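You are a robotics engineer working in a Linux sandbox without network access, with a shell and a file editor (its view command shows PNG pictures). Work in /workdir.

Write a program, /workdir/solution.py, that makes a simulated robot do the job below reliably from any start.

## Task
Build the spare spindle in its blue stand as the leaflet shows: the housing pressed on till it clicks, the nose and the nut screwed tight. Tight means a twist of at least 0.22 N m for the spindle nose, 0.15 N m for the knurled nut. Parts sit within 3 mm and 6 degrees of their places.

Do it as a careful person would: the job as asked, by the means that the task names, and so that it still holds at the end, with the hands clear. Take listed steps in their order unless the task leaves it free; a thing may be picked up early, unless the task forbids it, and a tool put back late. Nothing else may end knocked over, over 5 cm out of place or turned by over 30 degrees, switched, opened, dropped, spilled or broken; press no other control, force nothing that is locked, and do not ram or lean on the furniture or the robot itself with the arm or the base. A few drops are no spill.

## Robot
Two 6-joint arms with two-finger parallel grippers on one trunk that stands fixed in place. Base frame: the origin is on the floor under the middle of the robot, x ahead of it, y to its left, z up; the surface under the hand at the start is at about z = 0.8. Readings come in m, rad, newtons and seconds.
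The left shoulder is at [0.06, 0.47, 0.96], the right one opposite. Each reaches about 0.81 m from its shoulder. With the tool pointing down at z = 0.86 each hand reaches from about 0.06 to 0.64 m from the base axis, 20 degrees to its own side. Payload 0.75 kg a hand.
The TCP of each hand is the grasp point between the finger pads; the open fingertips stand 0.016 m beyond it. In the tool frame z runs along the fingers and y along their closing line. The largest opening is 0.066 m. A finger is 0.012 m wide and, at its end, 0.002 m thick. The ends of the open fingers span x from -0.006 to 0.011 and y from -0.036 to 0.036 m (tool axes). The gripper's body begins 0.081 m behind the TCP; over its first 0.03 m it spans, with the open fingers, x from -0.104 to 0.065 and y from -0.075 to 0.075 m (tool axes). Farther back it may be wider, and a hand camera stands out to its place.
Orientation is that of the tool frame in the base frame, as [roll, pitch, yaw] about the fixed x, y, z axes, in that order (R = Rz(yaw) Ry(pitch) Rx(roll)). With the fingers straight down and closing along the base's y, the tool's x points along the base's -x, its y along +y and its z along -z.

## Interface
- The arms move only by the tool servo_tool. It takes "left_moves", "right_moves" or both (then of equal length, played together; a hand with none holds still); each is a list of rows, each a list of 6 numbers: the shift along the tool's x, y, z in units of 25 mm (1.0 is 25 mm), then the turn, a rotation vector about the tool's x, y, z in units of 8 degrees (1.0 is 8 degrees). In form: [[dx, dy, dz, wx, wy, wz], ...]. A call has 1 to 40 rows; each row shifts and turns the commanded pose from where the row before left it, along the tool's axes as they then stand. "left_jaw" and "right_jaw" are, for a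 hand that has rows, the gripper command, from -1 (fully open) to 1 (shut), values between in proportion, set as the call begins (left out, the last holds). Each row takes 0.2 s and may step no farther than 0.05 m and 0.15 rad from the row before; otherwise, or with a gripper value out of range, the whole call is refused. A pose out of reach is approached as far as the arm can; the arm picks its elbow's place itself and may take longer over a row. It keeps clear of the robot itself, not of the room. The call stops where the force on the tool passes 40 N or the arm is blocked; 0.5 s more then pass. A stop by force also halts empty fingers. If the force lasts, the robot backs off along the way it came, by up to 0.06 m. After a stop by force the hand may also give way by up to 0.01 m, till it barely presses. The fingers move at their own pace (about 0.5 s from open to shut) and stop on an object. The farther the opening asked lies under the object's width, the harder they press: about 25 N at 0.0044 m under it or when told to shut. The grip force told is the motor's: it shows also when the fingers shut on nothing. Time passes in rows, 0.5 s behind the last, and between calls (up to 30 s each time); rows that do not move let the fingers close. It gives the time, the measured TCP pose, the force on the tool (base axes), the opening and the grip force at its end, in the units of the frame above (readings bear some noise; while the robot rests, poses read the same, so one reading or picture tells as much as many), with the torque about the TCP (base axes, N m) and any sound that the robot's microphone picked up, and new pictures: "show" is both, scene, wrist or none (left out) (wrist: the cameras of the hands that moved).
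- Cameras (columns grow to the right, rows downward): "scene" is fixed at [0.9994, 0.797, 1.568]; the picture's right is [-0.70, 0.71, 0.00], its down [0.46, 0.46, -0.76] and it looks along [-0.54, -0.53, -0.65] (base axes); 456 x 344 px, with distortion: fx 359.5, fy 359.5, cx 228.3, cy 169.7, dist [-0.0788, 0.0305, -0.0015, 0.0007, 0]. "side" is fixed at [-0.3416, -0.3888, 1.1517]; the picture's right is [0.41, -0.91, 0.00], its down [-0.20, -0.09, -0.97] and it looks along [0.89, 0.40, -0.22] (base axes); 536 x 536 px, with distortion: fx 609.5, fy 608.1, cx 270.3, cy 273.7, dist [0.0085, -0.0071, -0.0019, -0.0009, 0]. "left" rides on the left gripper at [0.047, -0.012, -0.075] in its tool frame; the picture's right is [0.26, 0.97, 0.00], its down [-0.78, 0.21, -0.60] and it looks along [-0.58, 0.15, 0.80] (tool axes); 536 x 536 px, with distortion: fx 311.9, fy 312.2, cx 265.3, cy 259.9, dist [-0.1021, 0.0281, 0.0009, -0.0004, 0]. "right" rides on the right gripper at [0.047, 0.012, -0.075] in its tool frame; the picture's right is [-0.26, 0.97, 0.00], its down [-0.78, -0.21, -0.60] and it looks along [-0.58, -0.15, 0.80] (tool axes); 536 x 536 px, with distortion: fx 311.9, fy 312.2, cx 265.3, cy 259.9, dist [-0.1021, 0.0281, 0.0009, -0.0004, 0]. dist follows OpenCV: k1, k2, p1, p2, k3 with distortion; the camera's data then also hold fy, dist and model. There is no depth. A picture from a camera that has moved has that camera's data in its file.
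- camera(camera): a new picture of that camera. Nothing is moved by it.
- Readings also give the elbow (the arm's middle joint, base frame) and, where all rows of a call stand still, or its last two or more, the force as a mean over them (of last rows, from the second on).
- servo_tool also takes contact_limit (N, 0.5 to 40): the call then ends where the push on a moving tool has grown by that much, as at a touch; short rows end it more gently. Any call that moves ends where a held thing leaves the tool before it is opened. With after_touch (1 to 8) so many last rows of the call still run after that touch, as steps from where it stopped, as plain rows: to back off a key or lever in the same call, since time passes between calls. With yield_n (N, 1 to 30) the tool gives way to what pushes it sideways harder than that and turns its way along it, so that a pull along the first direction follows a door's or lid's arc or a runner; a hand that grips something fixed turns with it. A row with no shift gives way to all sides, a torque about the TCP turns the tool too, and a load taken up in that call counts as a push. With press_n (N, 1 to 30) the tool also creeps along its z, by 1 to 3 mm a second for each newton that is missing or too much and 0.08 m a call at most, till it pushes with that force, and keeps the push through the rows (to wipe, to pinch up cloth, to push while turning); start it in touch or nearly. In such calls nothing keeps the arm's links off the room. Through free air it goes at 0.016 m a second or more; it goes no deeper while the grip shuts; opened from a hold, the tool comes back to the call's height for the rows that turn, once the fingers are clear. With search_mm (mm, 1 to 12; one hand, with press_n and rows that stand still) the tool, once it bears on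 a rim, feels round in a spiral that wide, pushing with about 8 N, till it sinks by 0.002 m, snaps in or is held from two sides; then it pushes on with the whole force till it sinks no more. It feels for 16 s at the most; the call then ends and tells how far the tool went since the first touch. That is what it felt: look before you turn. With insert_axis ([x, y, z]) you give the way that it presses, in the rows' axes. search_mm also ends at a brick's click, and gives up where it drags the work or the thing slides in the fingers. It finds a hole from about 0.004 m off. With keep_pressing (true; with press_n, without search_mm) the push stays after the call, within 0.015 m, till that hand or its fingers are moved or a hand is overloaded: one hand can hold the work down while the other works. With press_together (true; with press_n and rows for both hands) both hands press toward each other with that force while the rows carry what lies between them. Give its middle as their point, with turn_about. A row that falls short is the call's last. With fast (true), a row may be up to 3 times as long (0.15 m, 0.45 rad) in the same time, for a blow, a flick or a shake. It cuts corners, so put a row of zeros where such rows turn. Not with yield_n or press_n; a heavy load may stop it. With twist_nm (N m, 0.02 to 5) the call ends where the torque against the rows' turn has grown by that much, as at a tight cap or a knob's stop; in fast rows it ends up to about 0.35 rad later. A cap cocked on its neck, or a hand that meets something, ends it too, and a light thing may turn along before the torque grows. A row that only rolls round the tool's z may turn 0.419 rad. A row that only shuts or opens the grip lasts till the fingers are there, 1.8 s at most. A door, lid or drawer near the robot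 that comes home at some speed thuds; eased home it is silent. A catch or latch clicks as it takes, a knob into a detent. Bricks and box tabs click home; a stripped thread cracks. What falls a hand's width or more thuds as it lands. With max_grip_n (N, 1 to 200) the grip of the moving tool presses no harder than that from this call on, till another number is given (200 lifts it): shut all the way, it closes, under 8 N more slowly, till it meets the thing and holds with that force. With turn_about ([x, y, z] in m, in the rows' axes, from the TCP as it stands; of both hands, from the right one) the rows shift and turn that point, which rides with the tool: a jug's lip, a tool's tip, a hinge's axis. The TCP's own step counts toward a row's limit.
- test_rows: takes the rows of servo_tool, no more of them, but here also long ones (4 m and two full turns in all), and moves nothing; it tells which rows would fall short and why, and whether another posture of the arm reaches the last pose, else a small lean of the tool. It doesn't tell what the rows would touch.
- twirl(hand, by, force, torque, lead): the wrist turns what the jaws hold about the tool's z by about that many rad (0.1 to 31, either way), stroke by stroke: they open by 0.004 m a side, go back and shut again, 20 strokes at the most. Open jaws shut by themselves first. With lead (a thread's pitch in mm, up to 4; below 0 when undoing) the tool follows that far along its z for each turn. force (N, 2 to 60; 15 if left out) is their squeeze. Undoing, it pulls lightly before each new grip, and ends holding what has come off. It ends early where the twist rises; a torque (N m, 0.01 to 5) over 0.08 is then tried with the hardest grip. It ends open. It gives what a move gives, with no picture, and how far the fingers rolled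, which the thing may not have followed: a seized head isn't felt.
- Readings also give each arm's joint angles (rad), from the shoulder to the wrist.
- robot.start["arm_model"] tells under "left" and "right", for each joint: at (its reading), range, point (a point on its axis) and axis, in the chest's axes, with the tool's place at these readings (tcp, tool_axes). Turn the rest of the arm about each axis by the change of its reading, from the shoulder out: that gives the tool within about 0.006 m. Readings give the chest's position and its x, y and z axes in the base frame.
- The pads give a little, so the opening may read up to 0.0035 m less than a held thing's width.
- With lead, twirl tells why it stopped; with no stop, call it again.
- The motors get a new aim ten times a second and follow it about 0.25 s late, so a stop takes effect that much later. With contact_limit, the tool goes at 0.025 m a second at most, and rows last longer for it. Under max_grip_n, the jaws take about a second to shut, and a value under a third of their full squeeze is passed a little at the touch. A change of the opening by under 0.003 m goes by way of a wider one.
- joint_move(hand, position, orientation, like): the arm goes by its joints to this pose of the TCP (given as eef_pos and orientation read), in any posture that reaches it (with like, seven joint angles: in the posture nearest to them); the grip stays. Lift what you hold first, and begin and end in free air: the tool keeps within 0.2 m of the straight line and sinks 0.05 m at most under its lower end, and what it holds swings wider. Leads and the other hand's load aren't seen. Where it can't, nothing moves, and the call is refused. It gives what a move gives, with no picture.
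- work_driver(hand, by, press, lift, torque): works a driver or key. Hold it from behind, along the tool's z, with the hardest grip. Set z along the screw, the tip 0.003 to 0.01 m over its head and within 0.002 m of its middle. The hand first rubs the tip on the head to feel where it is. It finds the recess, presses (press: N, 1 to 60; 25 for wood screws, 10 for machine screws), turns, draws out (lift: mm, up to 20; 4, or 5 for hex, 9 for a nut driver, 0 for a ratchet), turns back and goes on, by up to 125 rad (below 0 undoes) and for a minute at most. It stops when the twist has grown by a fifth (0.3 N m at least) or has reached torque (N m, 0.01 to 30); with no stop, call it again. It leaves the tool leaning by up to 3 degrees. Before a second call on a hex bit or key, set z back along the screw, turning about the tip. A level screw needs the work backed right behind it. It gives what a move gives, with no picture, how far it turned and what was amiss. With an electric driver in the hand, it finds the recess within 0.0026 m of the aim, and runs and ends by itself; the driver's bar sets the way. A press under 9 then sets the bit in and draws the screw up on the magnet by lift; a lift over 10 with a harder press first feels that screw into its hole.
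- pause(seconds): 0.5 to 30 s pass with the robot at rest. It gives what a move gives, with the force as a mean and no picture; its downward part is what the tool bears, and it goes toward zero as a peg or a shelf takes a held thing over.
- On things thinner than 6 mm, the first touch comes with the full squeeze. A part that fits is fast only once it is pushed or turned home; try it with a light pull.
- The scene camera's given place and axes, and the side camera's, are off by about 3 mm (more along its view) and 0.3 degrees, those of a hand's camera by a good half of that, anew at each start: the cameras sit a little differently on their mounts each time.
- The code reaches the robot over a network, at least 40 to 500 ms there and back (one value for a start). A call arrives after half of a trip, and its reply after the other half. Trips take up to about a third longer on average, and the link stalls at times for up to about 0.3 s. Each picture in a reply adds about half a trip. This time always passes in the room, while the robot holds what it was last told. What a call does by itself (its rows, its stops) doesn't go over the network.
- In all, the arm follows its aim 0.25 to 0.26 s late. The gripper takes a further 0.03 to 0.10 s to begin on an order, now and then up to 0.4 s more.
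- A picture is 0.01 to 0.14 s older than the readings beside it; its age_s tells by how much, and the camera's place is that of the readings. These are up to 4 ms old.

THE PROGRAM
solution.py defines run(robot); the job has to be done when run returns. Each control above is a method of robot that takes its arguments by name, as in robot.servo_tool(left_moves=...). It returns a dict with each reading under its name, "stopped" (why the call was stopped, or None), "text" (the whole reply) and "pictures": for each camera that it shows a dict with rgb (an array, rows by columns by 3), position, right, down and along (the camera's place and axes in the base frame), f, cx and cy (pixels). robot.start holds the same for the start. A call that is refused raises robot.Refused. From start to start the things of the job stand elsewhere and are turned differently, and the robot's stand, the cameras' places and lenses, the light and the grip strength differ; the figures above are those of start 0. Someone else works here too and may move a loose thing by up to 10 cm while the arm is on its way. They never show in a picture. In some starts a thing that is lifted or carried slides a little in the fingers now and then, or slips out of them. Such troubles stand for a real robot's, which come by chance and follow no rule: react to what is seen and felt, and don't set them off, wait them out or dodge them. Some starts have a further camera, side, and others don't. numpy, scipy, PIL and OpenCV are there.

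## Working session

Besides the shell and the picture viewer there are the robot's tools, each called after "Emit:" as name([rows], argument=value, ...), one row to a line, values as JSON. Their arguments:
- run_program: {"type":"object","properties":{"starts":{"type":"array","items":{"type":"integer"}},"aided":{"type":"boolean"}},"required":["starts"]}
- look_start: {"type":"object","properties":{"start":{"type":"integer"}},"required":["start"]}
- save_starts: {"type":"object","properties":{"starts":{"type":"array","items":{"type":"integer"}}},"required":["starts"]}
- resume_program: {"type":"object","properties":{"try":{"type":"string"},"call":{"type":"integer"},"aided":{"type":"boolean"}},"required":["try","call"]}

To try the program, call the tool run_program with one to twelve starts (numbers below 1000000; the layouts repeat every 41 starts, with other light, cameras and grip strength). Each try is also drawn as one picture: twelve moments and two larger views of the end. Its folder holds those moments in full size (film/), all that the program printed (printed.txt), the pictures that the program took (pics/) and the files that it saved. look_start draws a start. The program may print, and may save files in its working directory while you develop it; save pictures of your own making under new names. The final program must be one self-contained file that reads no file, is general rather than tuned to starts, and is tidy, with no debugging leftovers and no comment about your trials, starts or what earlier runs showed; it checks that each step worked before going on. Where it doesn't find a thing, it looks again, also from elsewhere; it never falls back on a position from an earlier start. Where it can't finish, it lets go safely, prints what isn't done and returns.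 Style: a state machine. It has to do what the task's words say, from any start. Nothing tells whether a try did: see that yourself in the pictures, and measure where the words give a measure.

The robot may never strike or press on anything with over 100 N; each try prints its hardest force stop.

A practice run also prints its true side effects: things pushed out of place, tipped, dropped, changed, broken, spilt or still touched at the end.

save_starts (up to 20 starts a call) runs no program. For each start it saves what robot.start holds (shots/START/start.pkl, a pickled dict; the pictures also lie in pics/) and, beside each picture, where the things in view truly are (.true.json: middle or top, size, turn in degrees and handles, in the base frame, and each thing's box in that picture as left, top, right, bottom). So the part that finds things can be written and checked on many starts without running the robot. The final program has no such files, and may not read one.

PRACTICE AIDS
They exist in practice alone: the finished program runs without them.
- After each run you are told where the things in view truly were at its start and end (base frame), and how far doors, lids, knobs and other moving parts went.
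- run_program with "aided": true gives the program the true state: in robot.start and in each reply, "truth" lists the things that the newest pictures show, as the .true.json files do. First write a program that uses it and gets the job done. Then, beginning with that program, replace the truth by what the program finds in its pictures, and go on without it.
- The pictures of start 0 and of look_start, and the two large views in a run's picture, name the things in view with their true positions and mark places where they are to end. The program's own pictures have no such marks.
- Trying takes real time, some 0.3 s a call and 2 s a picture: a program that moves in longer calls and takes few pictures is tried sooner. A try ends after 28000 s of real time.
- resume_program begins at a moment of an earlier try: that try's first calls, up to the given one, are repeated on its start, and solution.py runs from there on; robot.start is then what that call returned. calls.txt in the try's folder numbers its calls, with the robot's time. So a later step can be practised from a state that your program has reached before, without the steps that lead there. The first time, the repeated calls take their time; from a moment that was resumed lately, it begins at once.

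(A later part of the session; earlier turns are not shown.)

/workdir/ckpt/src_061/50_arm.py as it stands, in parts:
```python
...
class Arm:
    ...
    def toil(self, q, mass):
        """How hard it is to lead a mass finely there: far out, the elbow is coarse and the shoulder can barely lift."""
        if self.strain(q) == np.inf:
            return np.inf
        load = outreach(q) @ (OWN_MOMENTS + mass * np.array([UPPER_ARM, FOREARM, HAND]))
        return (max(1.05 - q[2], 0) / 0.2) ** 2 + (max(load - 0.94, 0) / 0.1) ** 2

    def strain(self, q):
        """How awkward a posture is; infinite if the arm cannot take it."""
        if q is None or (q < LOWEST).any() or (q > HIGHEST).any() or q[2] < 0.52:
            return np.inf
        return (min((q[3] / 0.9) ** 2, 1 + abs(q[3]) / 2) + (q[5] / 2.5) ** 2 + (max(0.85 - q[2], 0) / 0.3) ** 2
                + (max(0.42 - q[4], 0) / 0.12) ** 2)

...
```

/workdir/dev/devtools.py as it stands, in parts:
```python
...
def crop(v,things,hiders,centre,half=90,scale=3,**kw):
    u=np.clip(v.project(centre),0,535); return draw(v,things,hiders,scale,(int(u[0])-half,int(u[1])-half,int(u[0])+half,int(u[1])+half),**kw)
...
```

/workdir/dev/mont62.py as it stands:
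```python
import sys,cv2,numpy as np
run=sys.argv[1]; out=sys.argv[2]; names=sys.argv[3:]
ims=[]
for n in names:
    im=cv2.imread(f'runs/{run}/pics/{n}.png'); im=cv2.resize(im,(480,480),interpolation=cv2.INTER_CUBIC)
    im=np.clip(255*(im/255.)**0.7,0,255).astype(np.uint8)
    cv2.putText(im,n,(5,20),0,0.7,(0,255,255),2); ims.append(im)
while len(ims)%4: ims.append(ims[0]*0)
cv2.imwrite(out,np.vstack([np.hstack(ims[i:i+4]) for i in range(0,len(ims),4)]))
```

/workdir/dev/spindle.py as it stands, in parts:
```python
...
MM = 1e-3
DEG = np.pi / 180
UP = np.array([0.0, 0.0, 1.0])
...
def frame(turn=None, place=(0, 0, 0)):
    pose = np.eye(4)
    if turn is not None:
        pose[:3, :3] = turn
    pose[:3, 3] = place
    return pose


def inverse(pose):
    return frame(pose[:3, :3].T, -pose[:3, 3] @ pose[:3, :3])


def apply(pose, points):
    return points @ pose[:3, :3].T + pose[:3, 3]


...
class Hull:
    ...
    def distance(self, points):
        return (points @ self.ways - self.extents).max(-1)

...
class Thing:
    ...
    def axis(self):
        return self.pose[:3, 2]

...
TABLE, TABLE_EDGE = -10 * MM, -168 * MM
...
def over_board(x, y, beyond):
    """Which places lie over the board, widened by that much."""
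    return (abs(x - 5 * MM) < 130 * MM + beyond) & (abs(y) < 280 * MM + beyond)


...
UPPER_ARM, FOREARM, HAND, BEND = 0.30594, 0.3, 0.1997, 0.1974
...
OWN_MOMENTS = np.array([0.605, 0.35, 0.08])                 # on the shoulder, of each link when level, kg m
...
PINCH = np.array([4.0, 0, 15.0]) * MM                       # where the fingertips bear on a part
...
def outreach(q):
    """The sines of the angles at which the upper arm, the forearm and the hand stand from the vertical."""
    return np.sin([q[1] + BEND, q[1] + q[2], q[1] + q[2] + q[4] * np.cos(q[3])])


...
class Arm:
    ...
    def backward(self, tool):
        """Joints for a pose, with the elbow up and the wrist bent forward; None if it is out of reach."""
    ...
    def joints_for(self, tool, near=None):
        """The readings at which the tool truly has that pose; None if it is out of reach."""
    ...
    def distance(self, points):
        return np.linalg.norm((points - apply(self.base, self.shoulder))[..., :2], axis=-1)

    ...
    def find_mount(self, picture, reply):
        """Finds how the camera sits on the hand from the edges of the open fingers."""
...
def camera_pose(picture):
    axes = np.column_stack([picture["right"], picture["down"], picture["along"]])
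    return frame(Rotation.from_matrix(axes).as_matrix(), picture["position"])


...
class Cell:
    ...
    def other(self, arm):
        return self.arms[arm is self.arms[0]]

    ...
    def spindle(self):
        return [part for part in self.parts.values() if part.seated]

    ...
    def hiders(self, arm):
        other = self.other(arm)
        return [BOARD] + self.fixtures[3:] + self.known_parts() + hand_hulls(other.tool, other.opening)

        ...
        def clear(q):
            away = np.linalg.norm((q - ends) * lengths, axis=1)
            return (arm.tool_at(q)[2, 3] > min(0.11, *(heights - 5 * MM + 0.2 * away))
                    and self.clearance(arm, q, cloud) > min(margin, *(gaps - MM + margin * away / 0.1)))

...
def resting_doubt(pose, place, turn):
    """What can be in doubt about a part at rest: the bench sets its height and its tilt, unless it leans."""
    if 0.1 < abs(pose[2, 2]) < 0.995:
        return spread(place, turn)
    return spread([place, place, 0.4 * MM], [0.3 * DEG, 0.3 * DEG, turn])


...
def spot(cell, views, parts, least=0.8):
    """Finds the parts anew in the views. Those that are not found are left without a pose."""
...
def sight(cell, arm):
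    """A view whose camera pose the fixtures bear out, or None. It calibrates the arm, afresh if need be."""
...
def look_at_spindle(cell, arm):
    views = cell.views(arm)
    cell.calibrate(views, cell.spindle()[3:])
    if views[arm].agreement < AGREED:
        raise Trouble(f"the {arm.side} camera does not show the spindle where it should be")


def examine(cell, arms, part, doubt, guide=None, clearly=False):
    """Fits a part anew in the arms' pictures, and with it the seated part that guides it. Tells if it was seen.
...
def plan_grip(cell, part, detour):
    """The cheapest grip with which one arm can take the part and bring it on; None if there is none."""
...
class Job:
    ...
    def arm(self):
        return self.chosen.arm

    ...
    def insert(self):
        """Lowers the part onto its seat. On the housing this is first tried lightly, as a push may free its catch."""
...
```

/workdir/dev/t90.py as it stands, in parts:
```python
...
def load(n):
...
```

```bash
cd /workdir; cat dev/t90.py | head -30; cat runs/061_start267/printed.txt; cat runs/061_start249/printed.txt
```

```text
import sys,glob,pickle,json; sys.path.insert(0,'dev')
import spindle; from spindle import *
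class R: pass
def load(n):
    r=R(); r.start=pickle.load(open(f'shots/{n}/start.pkl','rb')); c=Cell(r)
    T=json.load(open(f'shots/{n}/pics/000_scene.true.json')); T=T if isinstance(T,list) else T.get('things')
    st=[t for t in T if 'stand' in t['name']]
    if not st:
        T=json.load(open(f'shots/{n}/pics/000_right.true.json')); st=[t for t in T if 'stand' in t['name']]
    o=np.array([*st[0]['centre'][:2],0.81])
    for a in c.arms: a.base=frame(None,-o)
    return c,o
def gap(c,arm,q):
    pts=arm.cloud(q,arm.opening,0)
    return min((h.distance(pts[:,:3])-pts[:,3]).min() for h in c.furniture[:3])
def along(c,arm,path):
    path=[arm.q]+path
    return [[gap(c,arm,a+(b-a)*s) for s in np.linspace(0,1,21)] for a,b in zip(path,path[1:])]
if __name__=='__main__':
  for n in sorted(int(x.split('/')[1]) for x in glob.glob('shots/*')):
    c,o=load(n); out=[]
    for arm in c.arms:
        t=[-1.0,2.55,0,1.15,0]
        g=along(c,arm,[np.array([arm.q[0],*t]),np.array([arm.parked[0],*t]),arm.parked])
        out.append(f"{(arm.tool[:3,3]*1e3).round()} w{arm.q[0]:.2f} g0 {g[0][0]*1e3:4.0f} min {[round(min(x)*1e3) for x in g]}")
    print(n,(o[:2]*1e3).round(),' | '.join(out))
The rear cover is in place.
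The small bearing is in place.
LIFT: the rotor slipped out of the left hand
The rotor is in place.
ALIGN: the right arm was stopped: stopped in row 6 (right hand): the arm was blocked; the commanded pose is now the measured one
ALIGN: the right arm was stopped: stopped in row 9 (right hand): the arm was blocked; the commanded pose is now the measured one
ALIGN: the right arm was stopped: stopped in row 6 (right hand): the arm was blocked; the commanded pose is now the measured one
ALIGN: the right arm was stopped: stopped in row 6 (right hand): the arm was blocked; the commanded pose is now the measured one
SET_DOWN: the right arm was stopped: stopped in row 5 (right hand): the arm was blocked; the commanded pose is now the measured one
ALIGN: the right arm was stopped: stopped in row 6 (right hand): the arm was blocked; the commanded pose is now the measured one
ALIGN: the right arm was stopped: stopped in row 6 (right hand): the arm was blocked; the commanded pose is now the measured one
ALIGN: the right arm was stopped: stopped in row 11 (right hand): the arm was blocked (hand on something outside); the commanded pose is now the measured one
ALIGN: the right arm was stopped: stopped in row 8 (right hand): the arm was blocked (hand on something outside); the commanded pose is now the measured one
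SET_DOWN: the right arm was stopped: stopped in row 5 (right hand): the arm was blocked; the commanded pose is now the measured one
The motor housing is in place.
The cooling fan is in place.
The large bearing is in place.
The spindle nose took a twist of 0.29 N m.
The spindle nose is in place.
The dust ring is in place.
The brass collet is in place.
The long trimming burr is in place.
The knurled nut took a twist of 0.20 N m.
The knurled nut is in place.
The spindle is built.
The rear cover is in place.
The small bearing is in place.
The rotor is in place.
The motor housing is in place.
The cooling fan is in place.
The large bearing is in place.
The spindle nose took a twist of 0.29 N m.
The spindle nose is in place.
The dust ring is in place.
The brass collet is in place.
The long trimming burr is in place.
The knurled nut took a twist of 0.13 N m.
The knurled nut is in place.
Not done: the knurled nut may not be tight, as the fingers slipped over 0.13 N m.
```

Emit:
save_starts(starts=[270])

```text
shots/270: start.pkl, pics/000_scene.true.json, pics/000_right.true.json, pics/000_left.true.json, pics/000_side.true.json
```

```bash
cd /workdir; cat > dev/t93.py <<'E'
import sys,glob,pickle,json; sys.path.insert(0,'dev')
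import spindle; from spindle import *
from devtools import crop
from t90 import load
c,o=load(270); st=c.robot.start; D='runs/061_start270/pics/'
told={}
for a in c.arms:
    a.find_mount(st['pictures'][a.side],st)
    told[a]=inverse(frame(Rotation.from_euler('xyz',st[a.side+'_orientation']).as_matrix(),st[a.side+'_eef_pos']))@camera_pose(st['pictures'][a.side])
cur={}
def at(n,**op):
    cur.clear()
    for a in c.arms:
        try: j=json.load(open(f'{D}{n:03d}_{a.side}.json'))
        except FileNotFoundError: continue
        j['rgb']=cv2.imread(f'{D}{n:03d}_{a.side}.png')[...,::-1].copy(); cur[a.side]=j
        tool=camera_pose(j)@inverse(told[a]); a.q=a.backward(tool); a.unexplained=frame(); a.opening=op.get(a.side,0.066)
c.pictures=lambda *arms:cur
ns=sorted({int(f.split('/')[-1][:3]) for f in glob.glob(D+'*.png')})
vs=[]
for n in ns[7:13]:
    at(n)
    for a in c.arms:
        if a.side in cur: c.other(a).q=c.other(a).parked; v=sight(c,a); vs.append(v); print(n,a.side,v and round(v.agreement,2),end='; ')
p=c.parts['dust ring']; spot(c,[v for v in vs if v],[p]); print('spotted',p.place*1e3,p.axis,'true',(np.array([.354,-.132])-o[:2])*1e3)
for q in list(c.parts.values())[:7]: q.pose=frame(None,UP*q.seat); q.seated=True
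L,R=c.arms
for n in (346,348,403):
    at(n,left=0.066,right=0.066)
    try: look_at_spindle(c,R)
    except Trouble as e: print(e)
L.q=L.parked
g=plan_grip(c,p,4); print('grip',g.arm.side,g.lean/DEG,g.opening,g.tool()[:3,2], R.joints_for(g.tool()).round(2))
ims=[]
def note(w,*a):
    if w=='measure' and p in a[1]:
        print('   ',(p.place*1e3).round(1),(p.axis[:2]*57.3).round(1),[(t.name,n,round(s,2)) for (v,t),(n,s) in a[2].items() if n],[v.agreement for v in a[0].values()])
        ims.append(np.hstack([crop(v,c.fixtures+list(a[1]),c.hiders(arm),p.middle,150,2,spacing=5) for arm,v in a[0].items()]))
spindle.note=note
for n,d in ((408,(2*MM,3*DEG)),(411,(MM,2*DEG))):
    at(n,right=g.opening); print(n,'pinch',(apply(R.tool,PINCH)*1e3).round(1),R.tool[:3,2].round(2),R.q.round(2))
    print('  seen',examine(c,[R],p,resting_doubt(p.pose,*d)),(p.place*1e3).round(1),'pinch',(apply(R.tool,PINCH)*1e3).round(1))
cv2.imwrite('dev/m270.png',np.hstack(ims))
E
timeout 200 python dev/t93.py; python dev/mont62.py 061_start270 dev/x270.png 408_right 411_right 420_right 422_right; sed -n 365,392p runs/061_start270/calls.txt; cat runs/061_start270/pics/411_right.json | head -40 | tr -d '\n '
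```

```text
23 right 0.69; 25 right 0.67; 28 right 0.66; 31 right 0.69; 33 right 0.73; 36 right 0.69; spotted [-139.12 -171.81  -10.42] [0. 0. 1.] true [-141. -172.]
grip right 42.5 0.0422 [-0.68 -0.   -0.74] [ 0.69  0.95  1.03  0.38  1.75 -2.53]
408 pinch [-134.6 -178.1   24. ] [-0.72  0.26 -0.65] [ 0.58  0.85  1.2   0.58  1.67 -2.35]
    [-141.8 -173.   -10.2] [ 0.1 -0.1] [('board', 109, np.float64(0.07)), ('mat', 104, np.float64(0.85)), ('label', 31, np.float64(0.63)), ('dust ring', 172, np.float64(0.8))] [np.float64(0.5969369238930798)]
  seen True [-141.8 -173.   -10.2] pinch [-134.5 -176.7   24.2]
411 pinch [-141.2 -173.3    1.9] [-0.72  0.27 -0.64] [ 0.59  0.88  1.23  0.59  1.62 -2.38]
    [-142.  -173.3  -10. ] [ 0.2 -0.2] [('board', 103, np.float64(0.46)), ('mat', 102, np.float64(0.82)), ('label', 24, np.float64(0.26)), ('dust ring', 183, np.float64(0.82))] [np.float64(0.6781284913119743)]
  seen True [-142.  -173.3  -10. ] pinch [-141.5 -173.4    2. ]
365 721.6 s servo_tool
366 722.4 s servo_tool
367 723.4 s servo_tool
368 724.8 s servo_tool
369 725.5 s servo_tool
370 726.9 s servo_tool
371 730.5 s servo_tool
372 739.4 s servo_tool
373 740.7 s servo_tool
374 741.5 s servo_tool
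375 745.6 s servo_tool
376 746.4 s servo_tool
377 751.9 s servo_tool
378 757.0 s servo_tool
379 757.7 s servo_tool
380 760.9 s servo_tool
381 761.7 s servo_tool
382 764.9 s servo_tool
383 765.6 s servo_tool
384 768.8 s servo_tool
385 769.6 s servo_tool
386 771.9 s servo_tool
387 772.7 s servo_tool
388 778.0 s servo_tool
389 778.8 s servo_tool
390 786.5 s servo_tool
391 792.4 s servo_tool
392 793.1 s servo_tool
{"position":[0.4363,-0.173,0.8333],"right":[-0.4571,-0.8627,0.2165],"down":[-0.0211,0.2539,0.967],"along":[-0.8892,0.4374,-0.1342],"f":311.9,"cx":265.3,"cy":259.9,"fy":312.2,"dist":[-0.1021,0.0281,0.0009,-0.0004,0],"model":"radial","age_s":0.125}
```

View /workdir/dev/m270.png

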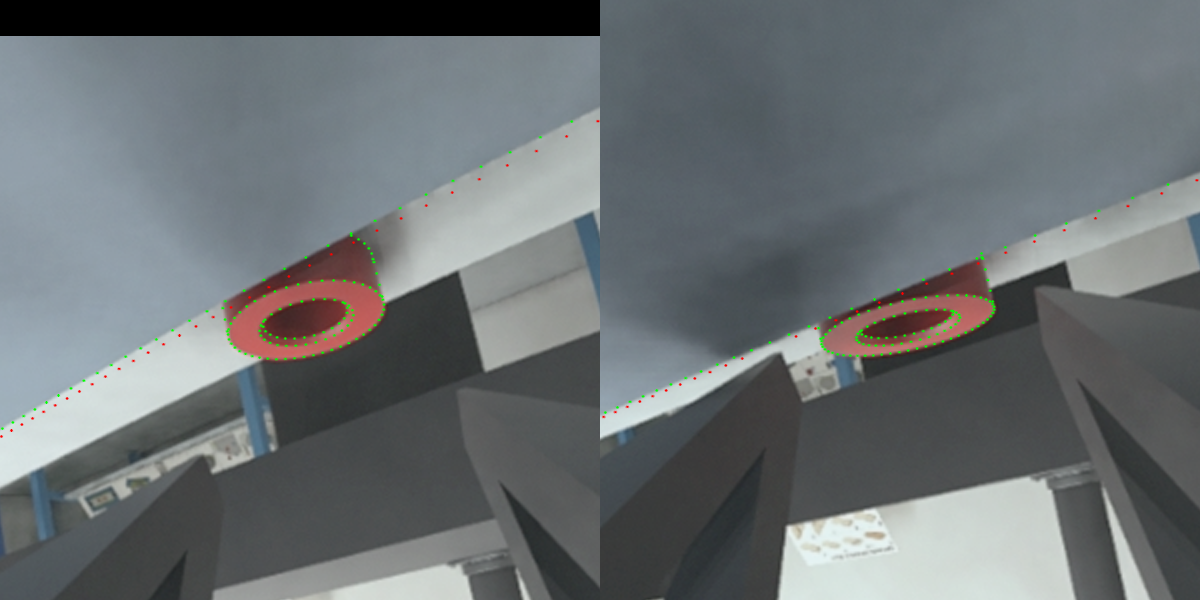

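View /workdir/dev/x270.png

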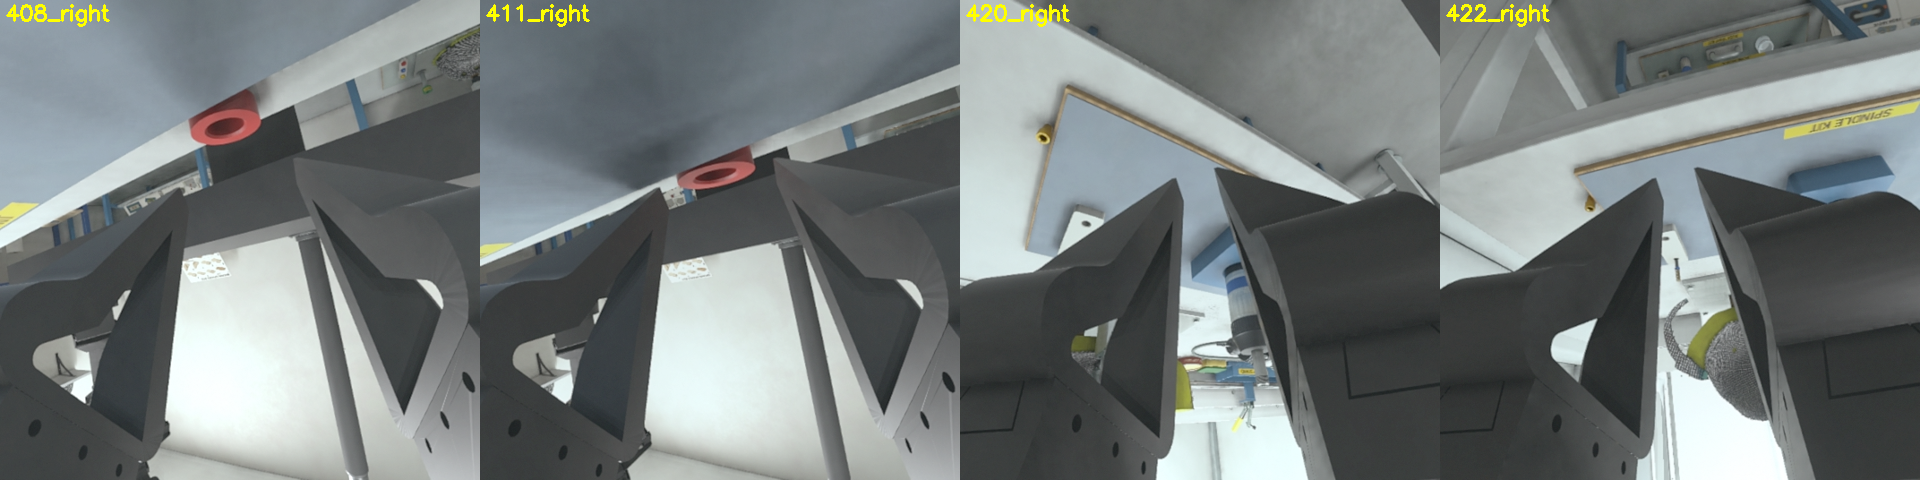

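View /workdir/runs/061_start267/film.png

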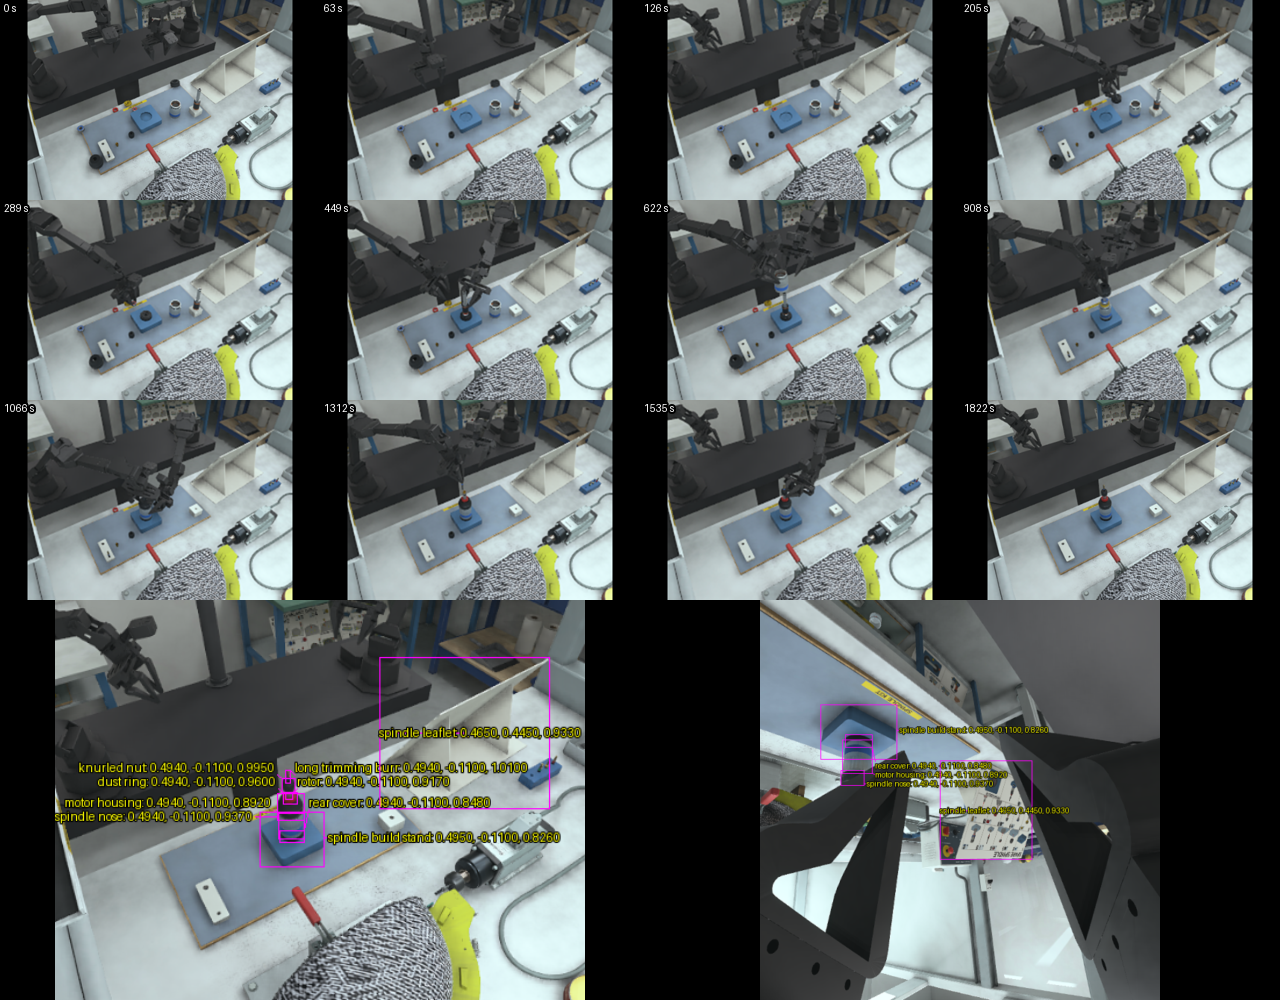

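```bash
cd /workdir; cat > dev/t94.py <<'E'
import sys,glob,pickle,json; sys.path.insert(0,'dev')
import spindle; from spindle import *
from t90 import load
c,o=load(21); st=c.robot.start; D='runs/061_start267/pics/'
print(o)
a=c.arms[1]
told=inverse(frame(Rotation.from_euler('xyz',st[a.side+'_orientation']).as_matrix(),st[a.side+'_eef_pos']))@camera_pose(st['pictures'][a.side])
for f in sorted(glob.glob(D+'*_right.json')):
    n=int(f.split('/')[-1][:3])
    if 180<n<420:
        j=json.load(open(f)); tool=camera_pose(j)@inverse(told); q=a.backward(tool)
        print(n,((tool[:3,3]-o)*1e3).round(),tool[:3,2].round(2),None if q is None else (q.round(2),round(a.toil(q,0.33),2),round(a.strain(q),2)))
E
timeout 100 python dev/t94.py; grep -n -A14 "def toil\|def strain\|def rows(\|def band\|def reset_aim\|def sag\|def aim_for" src/50_arm.py
```

```text
[ 0.495 -0.11   0.81 ]
193 [-75. -56. 145.] [ 0.46  0.4  -0.79] (array([0.7 , 0.08, 1.97, 0.02, 0.43, 0.03]), 0.0, np.float64(0.0))
196 [-74. -55. 145.] [ 0.46  0.4  -0.79] (array([0.7 , 0.09, 1.97, 0.02, 0.43, 0.03]), 0.0, np.float64(0.0))
209 [-72. -54. 145.] [ 0.46  0.4  -0.79] (array([0.7 , 0.09, 1.97, 0.02, 0.42, 0.03]), 0.0, np.float64(0.0))
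213 [-72. -55. 145.] [ 0.46  0.4  -0.79] (array([0.7 , 0.09, 1.97, 0.02, 0.42, 0.03]), 0.0, np.float64(0.0))
219 [ 41. 131. 113.] [ 0.47  0.48 -0.74] (array([ 0.8 ,  0.79,  0.98, -0.01,  0.64,  0.07]), np.float64(3.68), np.float64(0.0))
222 [ 36. 128.  77.] [ 0.47  0.48 -0.74] (array([ 0.81,  0.8 ,  1.07, -0.02,  0.53,  0.08]), np.float64(3.27), np.float64(0.0))
228 [ 32. 125.  75.] [ 0.45  0.45 -0.77] (array([ 0.81,  0.81,  1.05, -0.03,  0.59,  0.08]), np.float64(3.21), np.float64(0.0))
231 [ 23. 151. 108.] [ 0.43  0.53 -0.73] (array([0.83, 0.8 , 0.98, 0.07, 0.62, 0.04]), np.float64(3.79), np.float64(0.01))
234 [ 15. 142. 150.] [ 0.37  0.46 -0.8 ] (array([0.83, 0.79, 0.81, 0.05, 0.91, 0.06]), np.float64(4.95), np.float64(0.03))
237 [  4. 126. 152.] [ 0.31  0.4  -0.86] (array([0.82, 0.79, 0.77, 0.05, 1.06, 0.06]), np.float64(4.87), np.float64(0.08))
241 [ -7. 109. 151.] [ 0.23  0.31 -0.92] (array([0.82, 0.82, 0.68, 0.05, 1.26, 0.06]), np.float64(6.11), np.float64(0.33))
244 [-25.  91. 164.] [ 0.12  0.2  -0.97] (array([0.82, 0.89, 0.46, 0.05, 1.56, 0.06]), inf, inf)
248 [-15.  74. 176.] [ 0.08  0.2  -0.98] (array([ 0.77,  0.96,  0.27,  0.09,  1.71, -0.01]), inf, inf)
252 [-40.  47. 117.] [-0.09  0.02 -1.  ] (array([ 0.78,  0.95,  0.48,  0.07,  1.76, -0.01]), inf, inf)
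255 [-71.  21. 139.] [-0.24 -0.12 -0.96] (array([ 0.78,  1.02,  0.29,  0.09,  2.09, -0.11]), inf, inf)
259 [-95.  23. 170.] [-0.22 -0.16 -0.96] (array([ 0.82,  0.93,  0.37,  0.07,  2.11, -0.1 ]), inf, inf)
263 [-101.   16.  164.] [-0.26 -0.21 -0.94] (array([ 0.82,  0.95,  0.36,  0.06,  2.17, -0.1 ]), inf, inf)
267 [ -2. -19. 283.] [ 0.41  0.53 -0.74] (array([ 0.59,  0.21,  1.36,  0.28,  0.88, -0.37]), 0.0, np.float64(0.12))
271 [ -3. -11. 257.] [ 0.41  0.53 -0.75] (array([ 0.61,  0.23,  1.41,  0.28,  0.81, -0.38]), 0.0, np.float64(0.12))
297 [  0. -10. 112.] [ 0.41  0.53 -0.74] (array([ 0.61,  0.38,  1.7 ,  0.52,  0.4 , -0.67]), 0.0, np.float64(0.44))
303 [-32. -48. 160.] [ 0.41  0.53 -0.75] (array([ 0.57,  0.17,  1.84,  0.5 ,  0.49, -0.68]), 0.0, np.float64(0.38))
306 [-171.  -48.  104.] [ 0.16  0.23 -0.96] (array([ 0.86,  0.11,  1.98,  0.04,  0.78, -0.  ]), 0.0, np.float64(0.0))
309 [-197.  -24.   95.] [ 0.38  0.04 -0.93] (array([ 1.11,  0.17,  1.95, -0.44,  0.85,  1.33]), 0.0, np.float64(0.52))
313 [-139.  -24.   56.] [-0.36  0.16 -0.92] (array([ 0.69,  0.55,  1.48,  0.37,  1.31, -2.4 ]), 0.0, np.float64(1.1))
316 [-142.  -25.   30.] [-0.34  0.16 -0.93] (array([ 0.7 ,  0.58,  1.53,  0.37,  1.22, -2.42]), 0.0, np.float64(1.11))
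321 [-145.  -21.   63.] [-0.34  0.16 -0.93] (array([ 0.71,  0.52,  1.51,  0.36,  1.3 , -2.38]), 0.0, np.float64(1.07))
326 [  2. -17. 231.] [ 0.43  0.4  -0.81] (array([ 0.64,  0.28,  1.39,  0.09,  0.85, -0.07]), 0.0, np.float64(0.01))
329 [ -1.  -8. 215.] [ 0.43  0.4  -0.81] (array([ 0.66,  0.29,  1.42,  0.07,  0.79, -0.04]), 0.0, np.float64(0.01))
342 [ -1.  -7. 141.] [ 0.43  0.4  -0.81] (array([ 0.67,  0.36,  1.57,  0.09,  0.59, -0.07]), 0.0, np.float64(0.01))
347 [-39. -40. 187.] [ 0.43  0.41 -0.8 ] (array([ 0.66,  0.15,  1.72,  0.1 ,  0.64, -0.09]), 0.0, np.float64(0.01))
351 [-101. -281.   57.] [ 0.32 -0.04 -0.95] (array([ 0.31,  0.01,  2.31, -0.26,  0.54,  0.73]), 0.0, np.float64(0.17))
354 [-107. -280.   31.] [ 0.32 -0.03 -0.95] (array([ 0.31,  0.07,  2.36, -0.3 ,  0.43,  0.77]), 0.0, np.float64(0.21))
359 [-109. -278.   67.] [ 0.32 -0.02 -0.95] (array([ 0.32, -0.04,  2.32, -0.23,  0.57,  0.69]), 0.0, np.float64(0.14))
364 [ -2. -12. 232.] [ 0.23  0.26 -0.94] (array([ 0.65,  0.47,  1.  ,  0.07,  1.33, -0.06]), np.float64(0.06), np.float64(0.01))
367 [ -2.  -4. 212.] [ 0.23  0.25 -0.94] (array([ 0.67,  0.48,  1.04,  0.06,  1.27, -0.05]), np.float64(0.0), np.float64(0.0))
380 [ -1.  -2. 151.] [ 0.24  0.26 -0.94] (array([ 0.67,  0.5 ,  1.22,  0.06,  1.06, -0.06]), np.float64(0.01), np.float64(0.01))
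384 [-41. -36. 198.] [ 0.24  0.26 -0.94] (array([ 0.66,  0.29,  1.4 ,  0.07,  1.1 , -0.07]), 0.0, np.float64(0.01))
389 [  83. -277.   74.] [ 0.21 -0.36 -0.91] (array([ 0.32,  0.61,  1.33, -0.46,  1.15,  1.56]), np.float64(0.02), np.float64(0.66))
392 [  80. -275.   35.] [ 0.21 -0.36 -0.91] (array([ 0.32,  0.65,  1.39, -0.49,  1.06,  1.62]), np.float64(0.02), np.float64(0.71))
397 [  79. -275.   65.] [ 0.21 -0.36 -0.91] (array([ 0.32,  0.61,  1.36, -0.47,  1.12,  1.57]), np.float64(0.01), np.float64(0.67))
401 [ -3. -14. 238.] [ 0.32  0.33 -0.89] (array([ 0.65,  0.36,  1.19,  0.08,  1.12, -0.07]), 0.0, np.float64(0.01))
404 [ -3.  -6. 218.] [ 0.32  0.33 -0.89] (array([ 0.66,  0.38,  1.22,  0.07,  1.07, -0.06]), 0.0, np.float64(0.01))
165:    def toil(self, q, mass):
166-        """How hard it is to lead a mass finely there: far out, the elbow is coarse and the shoulder can barely lift."""
167-        if self.strain(q) == np.inf:
168-            return np.inf
169-        load = outreach(q) @ (OWN_MOMENTS + mass * np.array([UPPER_ARM, FOREARM, HAND]))
170-        return (max(1.05 - q[2], 0) / 0.2) ** 2 + (max(load - 0.94, 0) / 0.1) ** 2
171-
172:    def strain(self, q):
173-        """How awkward a posture is; infinite if the arm cannot take it."""
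174-        if q is None or (q < LOWEST).any() or (q > HIGHEST).any() or q[2] < 0.52:
175-            return np.inf
176-        return (min((q[3] / 0.9) ** 2, 1 + abs(q[3]) / 2) + (q[5] / 2.5) ** 2 + (max(0.85 - q[2], 0) / 0.3) ** 2
177-                + (max(0.42 - q[4], 0) / 0.12) ** 2)
178-
179-    def spheres(self, q):
180-        """Spheres (x, y, z, radius) around the forearm, the upper arm and the hand."""
181-        q = q + self.errors[:6]
182-        tool, _, pivots = self.links(q)
183-        forearm = pivots[2] + np.linspace(0, 1, 6)[:, None] * (pivots[3] - pivots[2])
184-        upper_arm = self.shoulder + np.outer([0.2, 0.25, 0.3], (about_z(q[0]) @ about_y(q[1]))[:, 2])
185-        hand = np.array([(0, 0, -150, 50), (0, 45, -100, 40), (0, -45, -100, 40), (35, 0, -95, 38), (-68, 0, -100, 42)]
186-                        + [(0, side * (self.opening / MM / 2 + y), z, r) for side in (-1, 1)
--
250:    def band(self, q):
251-        """Command less reading of each joint as it turns back, and forth. The shoulder's band grows with the reach."""
252-        reach = max(0, outreach(q) @ (0.55, 0.4, 0))
253-        return SAG + np.outer([-1, 1], self.slack) - np.outer([43e-3, 7e-3], [0, reach, 0, 0, 0, 0])
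254-
255:    def reset_aim(self):
256-        """At the start and after a stop the command lies about in the middle of the dead bands."""
257-        self.aim = self.forward(self.q + self.band(self.q).mean(0))
258-
259-    def lag(self):
260-        return self.nearest(self.aim, self.q, 0.02) - self.q
261-
262-    def learn_band(self, motion):
263-        """A joint that has just moved freely stands at an edge of its dead band.
264-
265-        That shows how wide the band is, and where the command truly lies, which no reading tells.
266-        """
267-        lag = self.lag()
268-        low, high = lag - self.band(self.q)
269-        back, forth = (0.9 * np.clip(sense * motion / 3e-3 - 0.7, 0, 1) for sense in (-1, 1))
--
275:    def rows(self, path, pace, push):
276-        """Rows along a path of joints. Each joint's command leads by its dead band, and by what makes the push.
277-
278-        The pace is a share of the longest plain row. From 1 on each point of the path is one row; over 1 a fast one.
279-        """
280-        low, high = self.band(self.q)
281-        rows, last, within = [], self.q, np.clip((self.lag() - low) / (high - low), 0, 1)
282-        for goal in path:
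283-            jacobian, (low, high) = self.jacobian(last), self.band(goal)
284-            within = np.clip(within + (goal - last) / 4e-3, 0, 1)
285-            lead = low + within * (high - low) + jacobian.T @ push / STIFFNESS
286-            travel = np.abs(jacobian * (goal - last))
287-            length = max(np.linalg.norm(travel[:3].sum(1)) / 0.05, np.linalg.norm(travel[3:].sum(1)) / 0.17)
288-            count = int(length / pace) if pace < 1 else 0
289-            for share in np.linspace(0, 1, count + 2)[0 if count else 1:]:
```

```bash
cd /workdir; cat src/80_threads.py; grep -h "nut took" runs/05[5-9]*/printed.txt runs/06*/printed.txt | awk '{print $8}' | sort | uniq -c | tr '\n' ';'; cat > dev/t95.py <<'E'
import sys; sys.path.insert(0,'dev')
import spindle; from spindle import *
for q in ([.8,.81,1.05,0,.59,0],[.8,.8,.98,0,.62,0],[.8,.79,.81,0,.91,0],[.8,.79,.77,0,1.06,0],[.8,.82,.68,0,1.26,0],[.8,.89,.46,0,1.56,0],[.8,.96,.27,0,1.71,0],[.8,.95,.48,0,1.76,0],[.8,1.02,.29,0,2.09,0],[.8,.93,.37,0,2.11,0],[.8,.95,.36,0,2.17,0]):
    q=np.array(q); print(q, round(outreach(q) @ (OWN_MOMENTS + .33 * np.array([UPPER_ARM, FOREARM, HAND])),3))
E
python dev/t95.py; grep -l "was blocked" runs/0[3-6]*/printed.txt
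```

```text
# ---------------------------------------------------------------- holding and screwing

STROKE_STEP = 7.5 * DEG


class Hold:
    """A hand that comes from the side and holds a part of the spindle."""

    def __init__(self, cell, arm, body, away, lean):
        self.cell, self.arm, self.body = cell, arm, body
        height, depth = HOLDS[body.name]
        point = np.append(body.place[:2], height + 15 * MM * (lean - np.pi / 2))
        self.width = 2 * body.shape.radius_at(height - body.seat)
        self.opening = min(self.width + 34 * MM, FULL_OPENING)
        self.tool = backed_off(leaning(point, arm.heading(point) - arm.sign * away, lean), -depth)
        self.joints = [arm.joints_for(backed_off(self.tool, back)) for back in (0, 30 * MM)]
        self.strain = max(arm.strain(q) for q in self.joints)
        self.cost = 0.5 * self.strain - 2 * away - 6 * lean + 9 * max(lean - np.pi / 2, 0)

    @classmethod
    def options(cls, cell, arm, body):
        """The clear ways for an arm to hold the body, the best first."""
        cloud = cell.cloud(arm, [body], cell.other(arm).parked)
        holds = [cls(cell, arm, body, away * DEG, lean * DEG)
                 for away in range(-30, 61, 15) for lean in range(70, 101, 10)]
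        return sorted((hold for hold in holds if hold.strain < 6 and hold.joints[0][2] > WELL_BENT
                       and min(cell.clearance(arm, q, cloud, hold.opening) for q in hold.joints) > 2 * MM),
                      key=lambda hold: hold.cost)

    def take(self):
        """Comes in along the fingers, correcting the arm by its camera on the way, and shuts them."""
        cell, arm, tips = self.cell, self.arm, apply(self.tool, PINCH)
        cell.park(cell.other(arm))
        arm.jaw = self.opening
        cell.travel(arm, self.joints[1])
        look_at_spindle(cell, arm)
        cell.slide(arm, backed_off(self.tool, 10 * MM), pace=0.4)
        look_at_spindle(cell, arm)
        for back in (4 * MM, 0):
            cell.nudge(arm, PINCH, tips - back * self.tool[:3, 2])
            note("hold", arm)
        if self.body.name == "rotor":
            self.enter_gap(tips)
        arm.jaw = 0
        cell.relax(arm, max_grip_n=200)
        cell.set_jaw(arm, 0, 1)
        note("hold", arm)
        if abs(arm.opening - self.width) > 3 * MM:
            raise Trouble(f"the {arm.side} hand did not get hold of the {self.body.name}")

    def enter_gap(self, tips):
        """Brings the fingers round the shaft between the nut and the dust ring, and lets them rest on the ring."""
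        cell, arm = self.cell, self.arm
        for _ in range(8):
            cell.set_jaw(arm, self.width + 4 * MM, 2)
            note("gap", arm)
            if arm.opening < self.width + 6 * MM:
                break
            on_ring = arm.opening > cell.parts["knurled nut"].width
            cell.set_jaw(arm, self.opening, 1)
            cell.nudge(arm, PINCH, np.append(tips[:2], apply(arm.tool, PINCH)[2] + (3 * MM if on_ring else -1.2 * MM)))
        for down in (3.5 * MM, 6 * MM):
            cell.nudge(arm, PINCH, tips - UP * down, free=False)
            note("hold", arm)

    def leave(self):
        draw_back(self.cell, self.arm, self.opening, 35 * MM)


class Screwing:
    """One hand holds the spindle, which would turn along. The other swings round it, leaning, stroke by stroke."""

    def __init__(self, cell, part):
        self.cell, self.part, self.thread = cell, part, THREADS[part.name]
        self.opening = min(part.width + 16 * MM, FULL_OPENING)
        self.point = np.append(part.place[:2], part.seat + part.grip + 2 * MM)
        plans = []
        for room, arm in itertools.product((4 * MM, 2 * MM), sorted(cell.arms, key=lambda a: a.distance(self.point))):
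            if not plans or max(map(merit, plans)) < 50:
                plans += self.plans(arm, room)
        if not plans:
            raise Trouble(f"the hands have no room to turn the {part.name}")
        _, self.arm, self.hold, self.lean, self.first, self.last = max(plans, key=merit)
        self.heading = (self.first + self.last) / 2
        note("screwing", self.arm.side, self.lean / DEG, self.first / DEG, self.last / DEG, self.hold.tool[:3, 2])

    def plans(self, arm, room):
        """Ways to hold and to turn with that much room, each with its merit: long strokes, a small lean, much room."""
        cell = self.cell
        for hold in Hold.options(cell, cell.other(arm), cell.parts[self.thread.body])[:4]:
            holder = hold.arm.cloud(hold.joints[0], hold.width, 0.5 * MM)
            cloud = np.vstack([cell.cloud(arm, [self.part], hold.arm.parked), holder])
            for lean in (17, 24, 31, 38, 46):
                first, last = self.span(arm, lean * DEG, cloud, room)
                worth = min((first - last) / DEG, 135) - 2.2 * (lean - 17) + 15 * (room / MM - 4)
                if first - last > 25 * DEG:
                    yield worth, arm, hold, lean * DEG, first, last

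    def span(self, arm, lean, cloud, room):
        """The first and last heading of the longest stroke that the arm can make at that lean, its elbow well bent."""
        middle, ends = arm.heading(self.point), []

        def possible(heading):
            q = arm.joints_for(leaning(self.point, heading, lean))
            return (arm.strain(q) < 3.5 and q[2] > WELL_BENT
                    and self.cell.clearance(arm, q, cloud, self.opening) > room)

        if not possible(middle):
            return middle, middle
        for sense in (1, -1):
            count = 0
            while count < 12 and possible(middle + sense * (count + 1) * STROKE_STEP):
                count += 1
            ends.append(middle + sense * count * STROKE_STEP)
        return ends

    def reach(self):
        """Brings the open fingers of the turning hand round the part."""
        cell, arm = self.cell, self.arm
        tool, arm.jaw = leaning(self.point, self.heading, self.lean), self.opening
        cell.travel(arm, arm.joints_for(backed_off(tool, 45 * MM)))
        look_at_spindle(cell, arm)
        cell.slide(arm, backed_off(tool, 12 * MM), pace=0.4)
        look_at_spindle(cell, arm)
        cell.slide(arm, tool, pace=0.3)
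        note("there", arm)

    def swing(self, to, rows, wait=0, **options):
        """Swings the hand to a heading, after so many rows of waiting. Tells if a twist ended it early."""
        arm, path = self.arm, [self.arm.q] * (1 + wait)
        for heading in np.linspace(self.heading, to, rows + 1)[1:]:
            path.append(arm.joints_for(leaning(self.point, heading, self.lean), path[-1]))
        stopped = self.cell.follow({arm: path[1:]}, **options)["stopped"]
        self.heading = to + wrapped(np.arctan2(arm.tool[1, 2], arm.tool[0, 2]) - to)
        if stopped and "torque" not in stopped:
            raise Trouble(f"the {arm.side} arm was stopped: {stopped}")
        return bool(stopped)

    def regrip(self):
        """Opens, swings back and shuts again, and makes sure that both hands hold."""
        cell, arm = self.cell, self.arm
        arm.jaw = self.opening
        self.swing(self.first, 1 + int(abs(self.first - self.heading) / (2.5 * STROKE_STEP)), wait=2, pace=2.5)
        if np.linalg.norm(apply(arm.tool, PINCH) - self.point) > 4 * MM:
            cell.nudge(arm, PINCH, self.point)
        cell.set_jaw(arm, 0, 2, max_grip_n=self.thread.squeeze)
        note("regrip", arm, self.cell.latched)
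        if abs(arm.opening - self.part.width) > 4 * MM or abs(self.hold.arm.opening - self.hold.width) > 3.5 * MM:
            raise Trouble(f"a hand lost its grip while the {self.part.name} was turned")

    def stroke(self, rows, twist):
        """Takes a new grip and turns through one stroke. Tells if the twist was reached."""
        self.regrip()
        reached = self.swing(self.last, rows, pace=1, free=False, push=(0, 0, -2, 0, 0, 0), twist_nm=float(twist))
        self.part.turned += self.first - self.heading
        note("turn", self.arm, round(self.heading / DEG), round(twist, 3), reached, self.hold.arm.opening, (apply(self.hold.arm.tool, PINCH) * 1e3).round(1), self.cell.latched)
        return reached

    def turn(self):
        """Runs the thread down and tightens it. Returns the twist that was reached.

        A stop long before the thread's end counts only if the next stroke stops too. Where the fingers slip before
        the first twist is reached, slow strokes follow, each of which asks for less.
        """
        thread, stops = self.thread, 0
        while self.part.turned < thread.length:
            stops = stops + 1 if self.stroke(round((self.first - self.last) / STROKE_STEP), thread.aim) else 0
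            if stops > (self.part.turned < 0.85 * thread.length):
                return thread.aim
        twists = np.arange(thread.aim, 0.6 * thread.asked, -0.018).round(3)
        return next((twist for twist in twists if self.stroke(36, twist)), 0)

    def leave(self):
        draw_back(self.cell, self.arm, self.opening, 45 * MM)
      1 0.13;      3 0.17;      5 0.19;      3 0.20;      6 0.22;     12 0.24;[0.8  0.81 1.05 0.   0.59 0.  ] 1.12
[0.8  0.8  0.98 0.   0.62 0.  ] 1.131
[0.8  0.79 0.81 0.   0.91 0.  ] 1.124
[0.8  0.79 0.77 0.   1.06 0.  ] 1.111
[0.8  0.82 0.68 0.   1.26 0.  ] 1.103
[0.8  0.89 0.46 0.   1.56 0.  ] 1.097
[0.8  0.96 0.27 0.   1.71 0.  ] 1.099
[0.8  0.95 0.48 0.   1.76 0.  ] 1.081
[0.8  1.02 0.29 0.   2.09 0.  ] 1.059
[0.8  0.93 0.37 0.   2.11 0.  ] 1.032
[0.8  0.95 0.36 0.   2.17 0.  ] 1.029
runs/042_start85/printed.txt
runs/048_start127/printed.txt
runs/049_start133/printed.txt
runs/049_start136/printed.txt
runs/051_start174/printed.txt
runs/060_start244/printed.txt
runs/061_start267/printed.txt
```

```bash
cd /workdir; grep -h "was blocked" runs/042_start85/printed.txt runs/048_start127/printed.txt runs/049_start133/printed.txt runs/049_start136/printed.txt runs/051_start174/printed.txt runs/060_start244/printed.txt | cut -c1-150; grep -h -A12 "plan motor housing" runs/060_start244/printed.txt | cut -c1-200 | head -30; cat > dev/t96.py <<'E'
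import sys,glob,json,multiprocessing as mp; sys.path.insert(0,'dev')
import spindle; from spindle import *
from t90 import load
def things(n):
    T={}
    for f in glob.glob(f'shots/{n}/pics/*.true.json'):
        t=json.load(open(f)); t=t if isinstance(t,list) else t.get('things')
        for x in t: T[x['name']]=x
    return T
def setup(n,name):
    c,o=load(n); T=things(n); before=True
    for a in c.arms: a.q=a.parked
    for p in c.parts.values():
        before&=p.name!=name
        if before: p.pose=frame(None,UP*p.seat); p.seated=True
        elif p.name in T:
            xy=np.array(T[p.name]['centre'][:2])-o[:2]
            p.pose=frame(None,[*xy,0 if over_board(*xy,0) else TABLE])
    return c,o,c.parts[name]
def ld(q,m): return outreach(q) @ (OWN_MOMENTS + m * np.array([UPPER_ARM, FOREARM, HAND]))
def one(a):
    n,name=a; c,o,p=setup(n,name)
    if p.pose is None: return None
    d=[round(a.distance(p.place),3) for a in c.arms]
    if min(d)<0.58: return None
    g=plan_grip(c,p,4); q=g.arm.joints_for(g.tool())
    return n,name,(o[:2]*1e3).round(),(p.place*1e3).round(),d,g.arm.side,round(g.lean/DEG),round(ld(q,p.mass),3)
if __name__=='__main__':
    with mp.Pool(4) as P:
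        for r in P.imap(one,[(n,k) for k in ('motor housing','rotor') for n in range(41)]):
            if r: print(*r,flush=True)
E
nproc; OMP_NUM_THREADS=1 OPENBLAS_NUM_THREADS=1 timeout 100 python dev/t96.py
```

```text
CHECK: the left arm was stopped: stopped in row 5 (left hand): the arm was blocked; the commanded pose is now the measured one
ALIGN: the right arm was stopped: stopped in row 6 (right hand): the arm was blocked; the commanded pose is now the measured one
ALIGN: the right arm was stopped: stopped in row 6 (right hand): the arm was blocked; the commanded pose is now the measured one
ALIGN: the right arm was stopped: stopped in row 5 (right hand): the arm was blocked; the commanded pose is now the measured one
ALIGN: the right arm was stopped: stopped in row 14 (right hand): the arm was blocked; the commanded pose is now the measured one
ALIGN: the right arm was stopped: stopped in row 6 (right hand): the arm was blocked; the commanded pose is now the measured one
ALIGN: the right arm was stopped: stopped in row 9 (right hand): the arm was blocked; the commanded pose is now the measured one
ALIGN: the right arm was stopped: stopped in row 6 (right hand): the arm was blocked; the commanded pose is now the measured one
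ALIGN: the right arm was stopped: stopped in row 6 (right hand): the arm was blocked; the commanded pose is now the measured one
CHECK: the right arm was stopped: stopped in row 4 (right hand): the arm was blocked (upper arm on something outside); the commanded pose is now the m
CHECK: the right arm was stopped: stopped in row 5 (right hand): the arm was blocked (upper arm on something outside); the commanded pose is now the m
CHECK: the right arm was stopped: stopped in row 16 (right hand): the arm was blocked (upper arm on something outside); the commanded pose is now the 
GRIP: the right arm was stopped: stopped in row 4 (right hand): the arm was blocked (upper arm on something outside); the commanded pose is now the me
GRIP: the right arm was stopped: stopped in row 5 (right hand): the arm was blocked (upper arm on something outside); the commanded pose is now the me
2
13 motor housing [ 445. -160.] [ 28. 154.   0.] [np.float64(0.63), np.float64(0.621)] right 35 1.019
18 motor housing [445. -60.] [ 39. 104.   0.] [np.float64(0.601), np.float64(0.666)] left 50 0.967
21 motor housing [ 495. -110.] [ 37. 135.   0.] [np.float64(0.649), np.float64(0.684)] left 42 1.05
25 motor housing [495.  40.] [ 78. 119.   0.] [np.float64(0.6), np.float64(0.812)] left 42 0.967
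31 motor housing [495. -60.] [ 60. 125.   0.] [np.float64(0.64), np.float64(0.729)] left 42 1.031
38 motor housing [ 395. -110.] [ 42. 103.   0.] [np.float64(0.608), np.float64(0.597)] right 35 1.026
3 rotor [545.  40.] [ 80. 225.   0.] [np.float64(0.601), np.float64(0.927)] left 35 0.974
13 rotor [ 445. -160.] [ 80. 225.   0.] [np.float64(0.617), np.float64(0.709)] left 58 1.026
17 rotor [545.  40.] [ 80. 225.   0.] [np.float64(0.601), np.float64(0.927)] left 35 0.974
21 rotor [ 495. -110.] [ 80. 225.   0.] [np.float64(0.625), np.float64(0.779)] left 58 1.014
31 rotor [495. -60.] [ 80. 225.   0.] [np.float64(0.599), np.float64(0.818)] left 42 0.958
```

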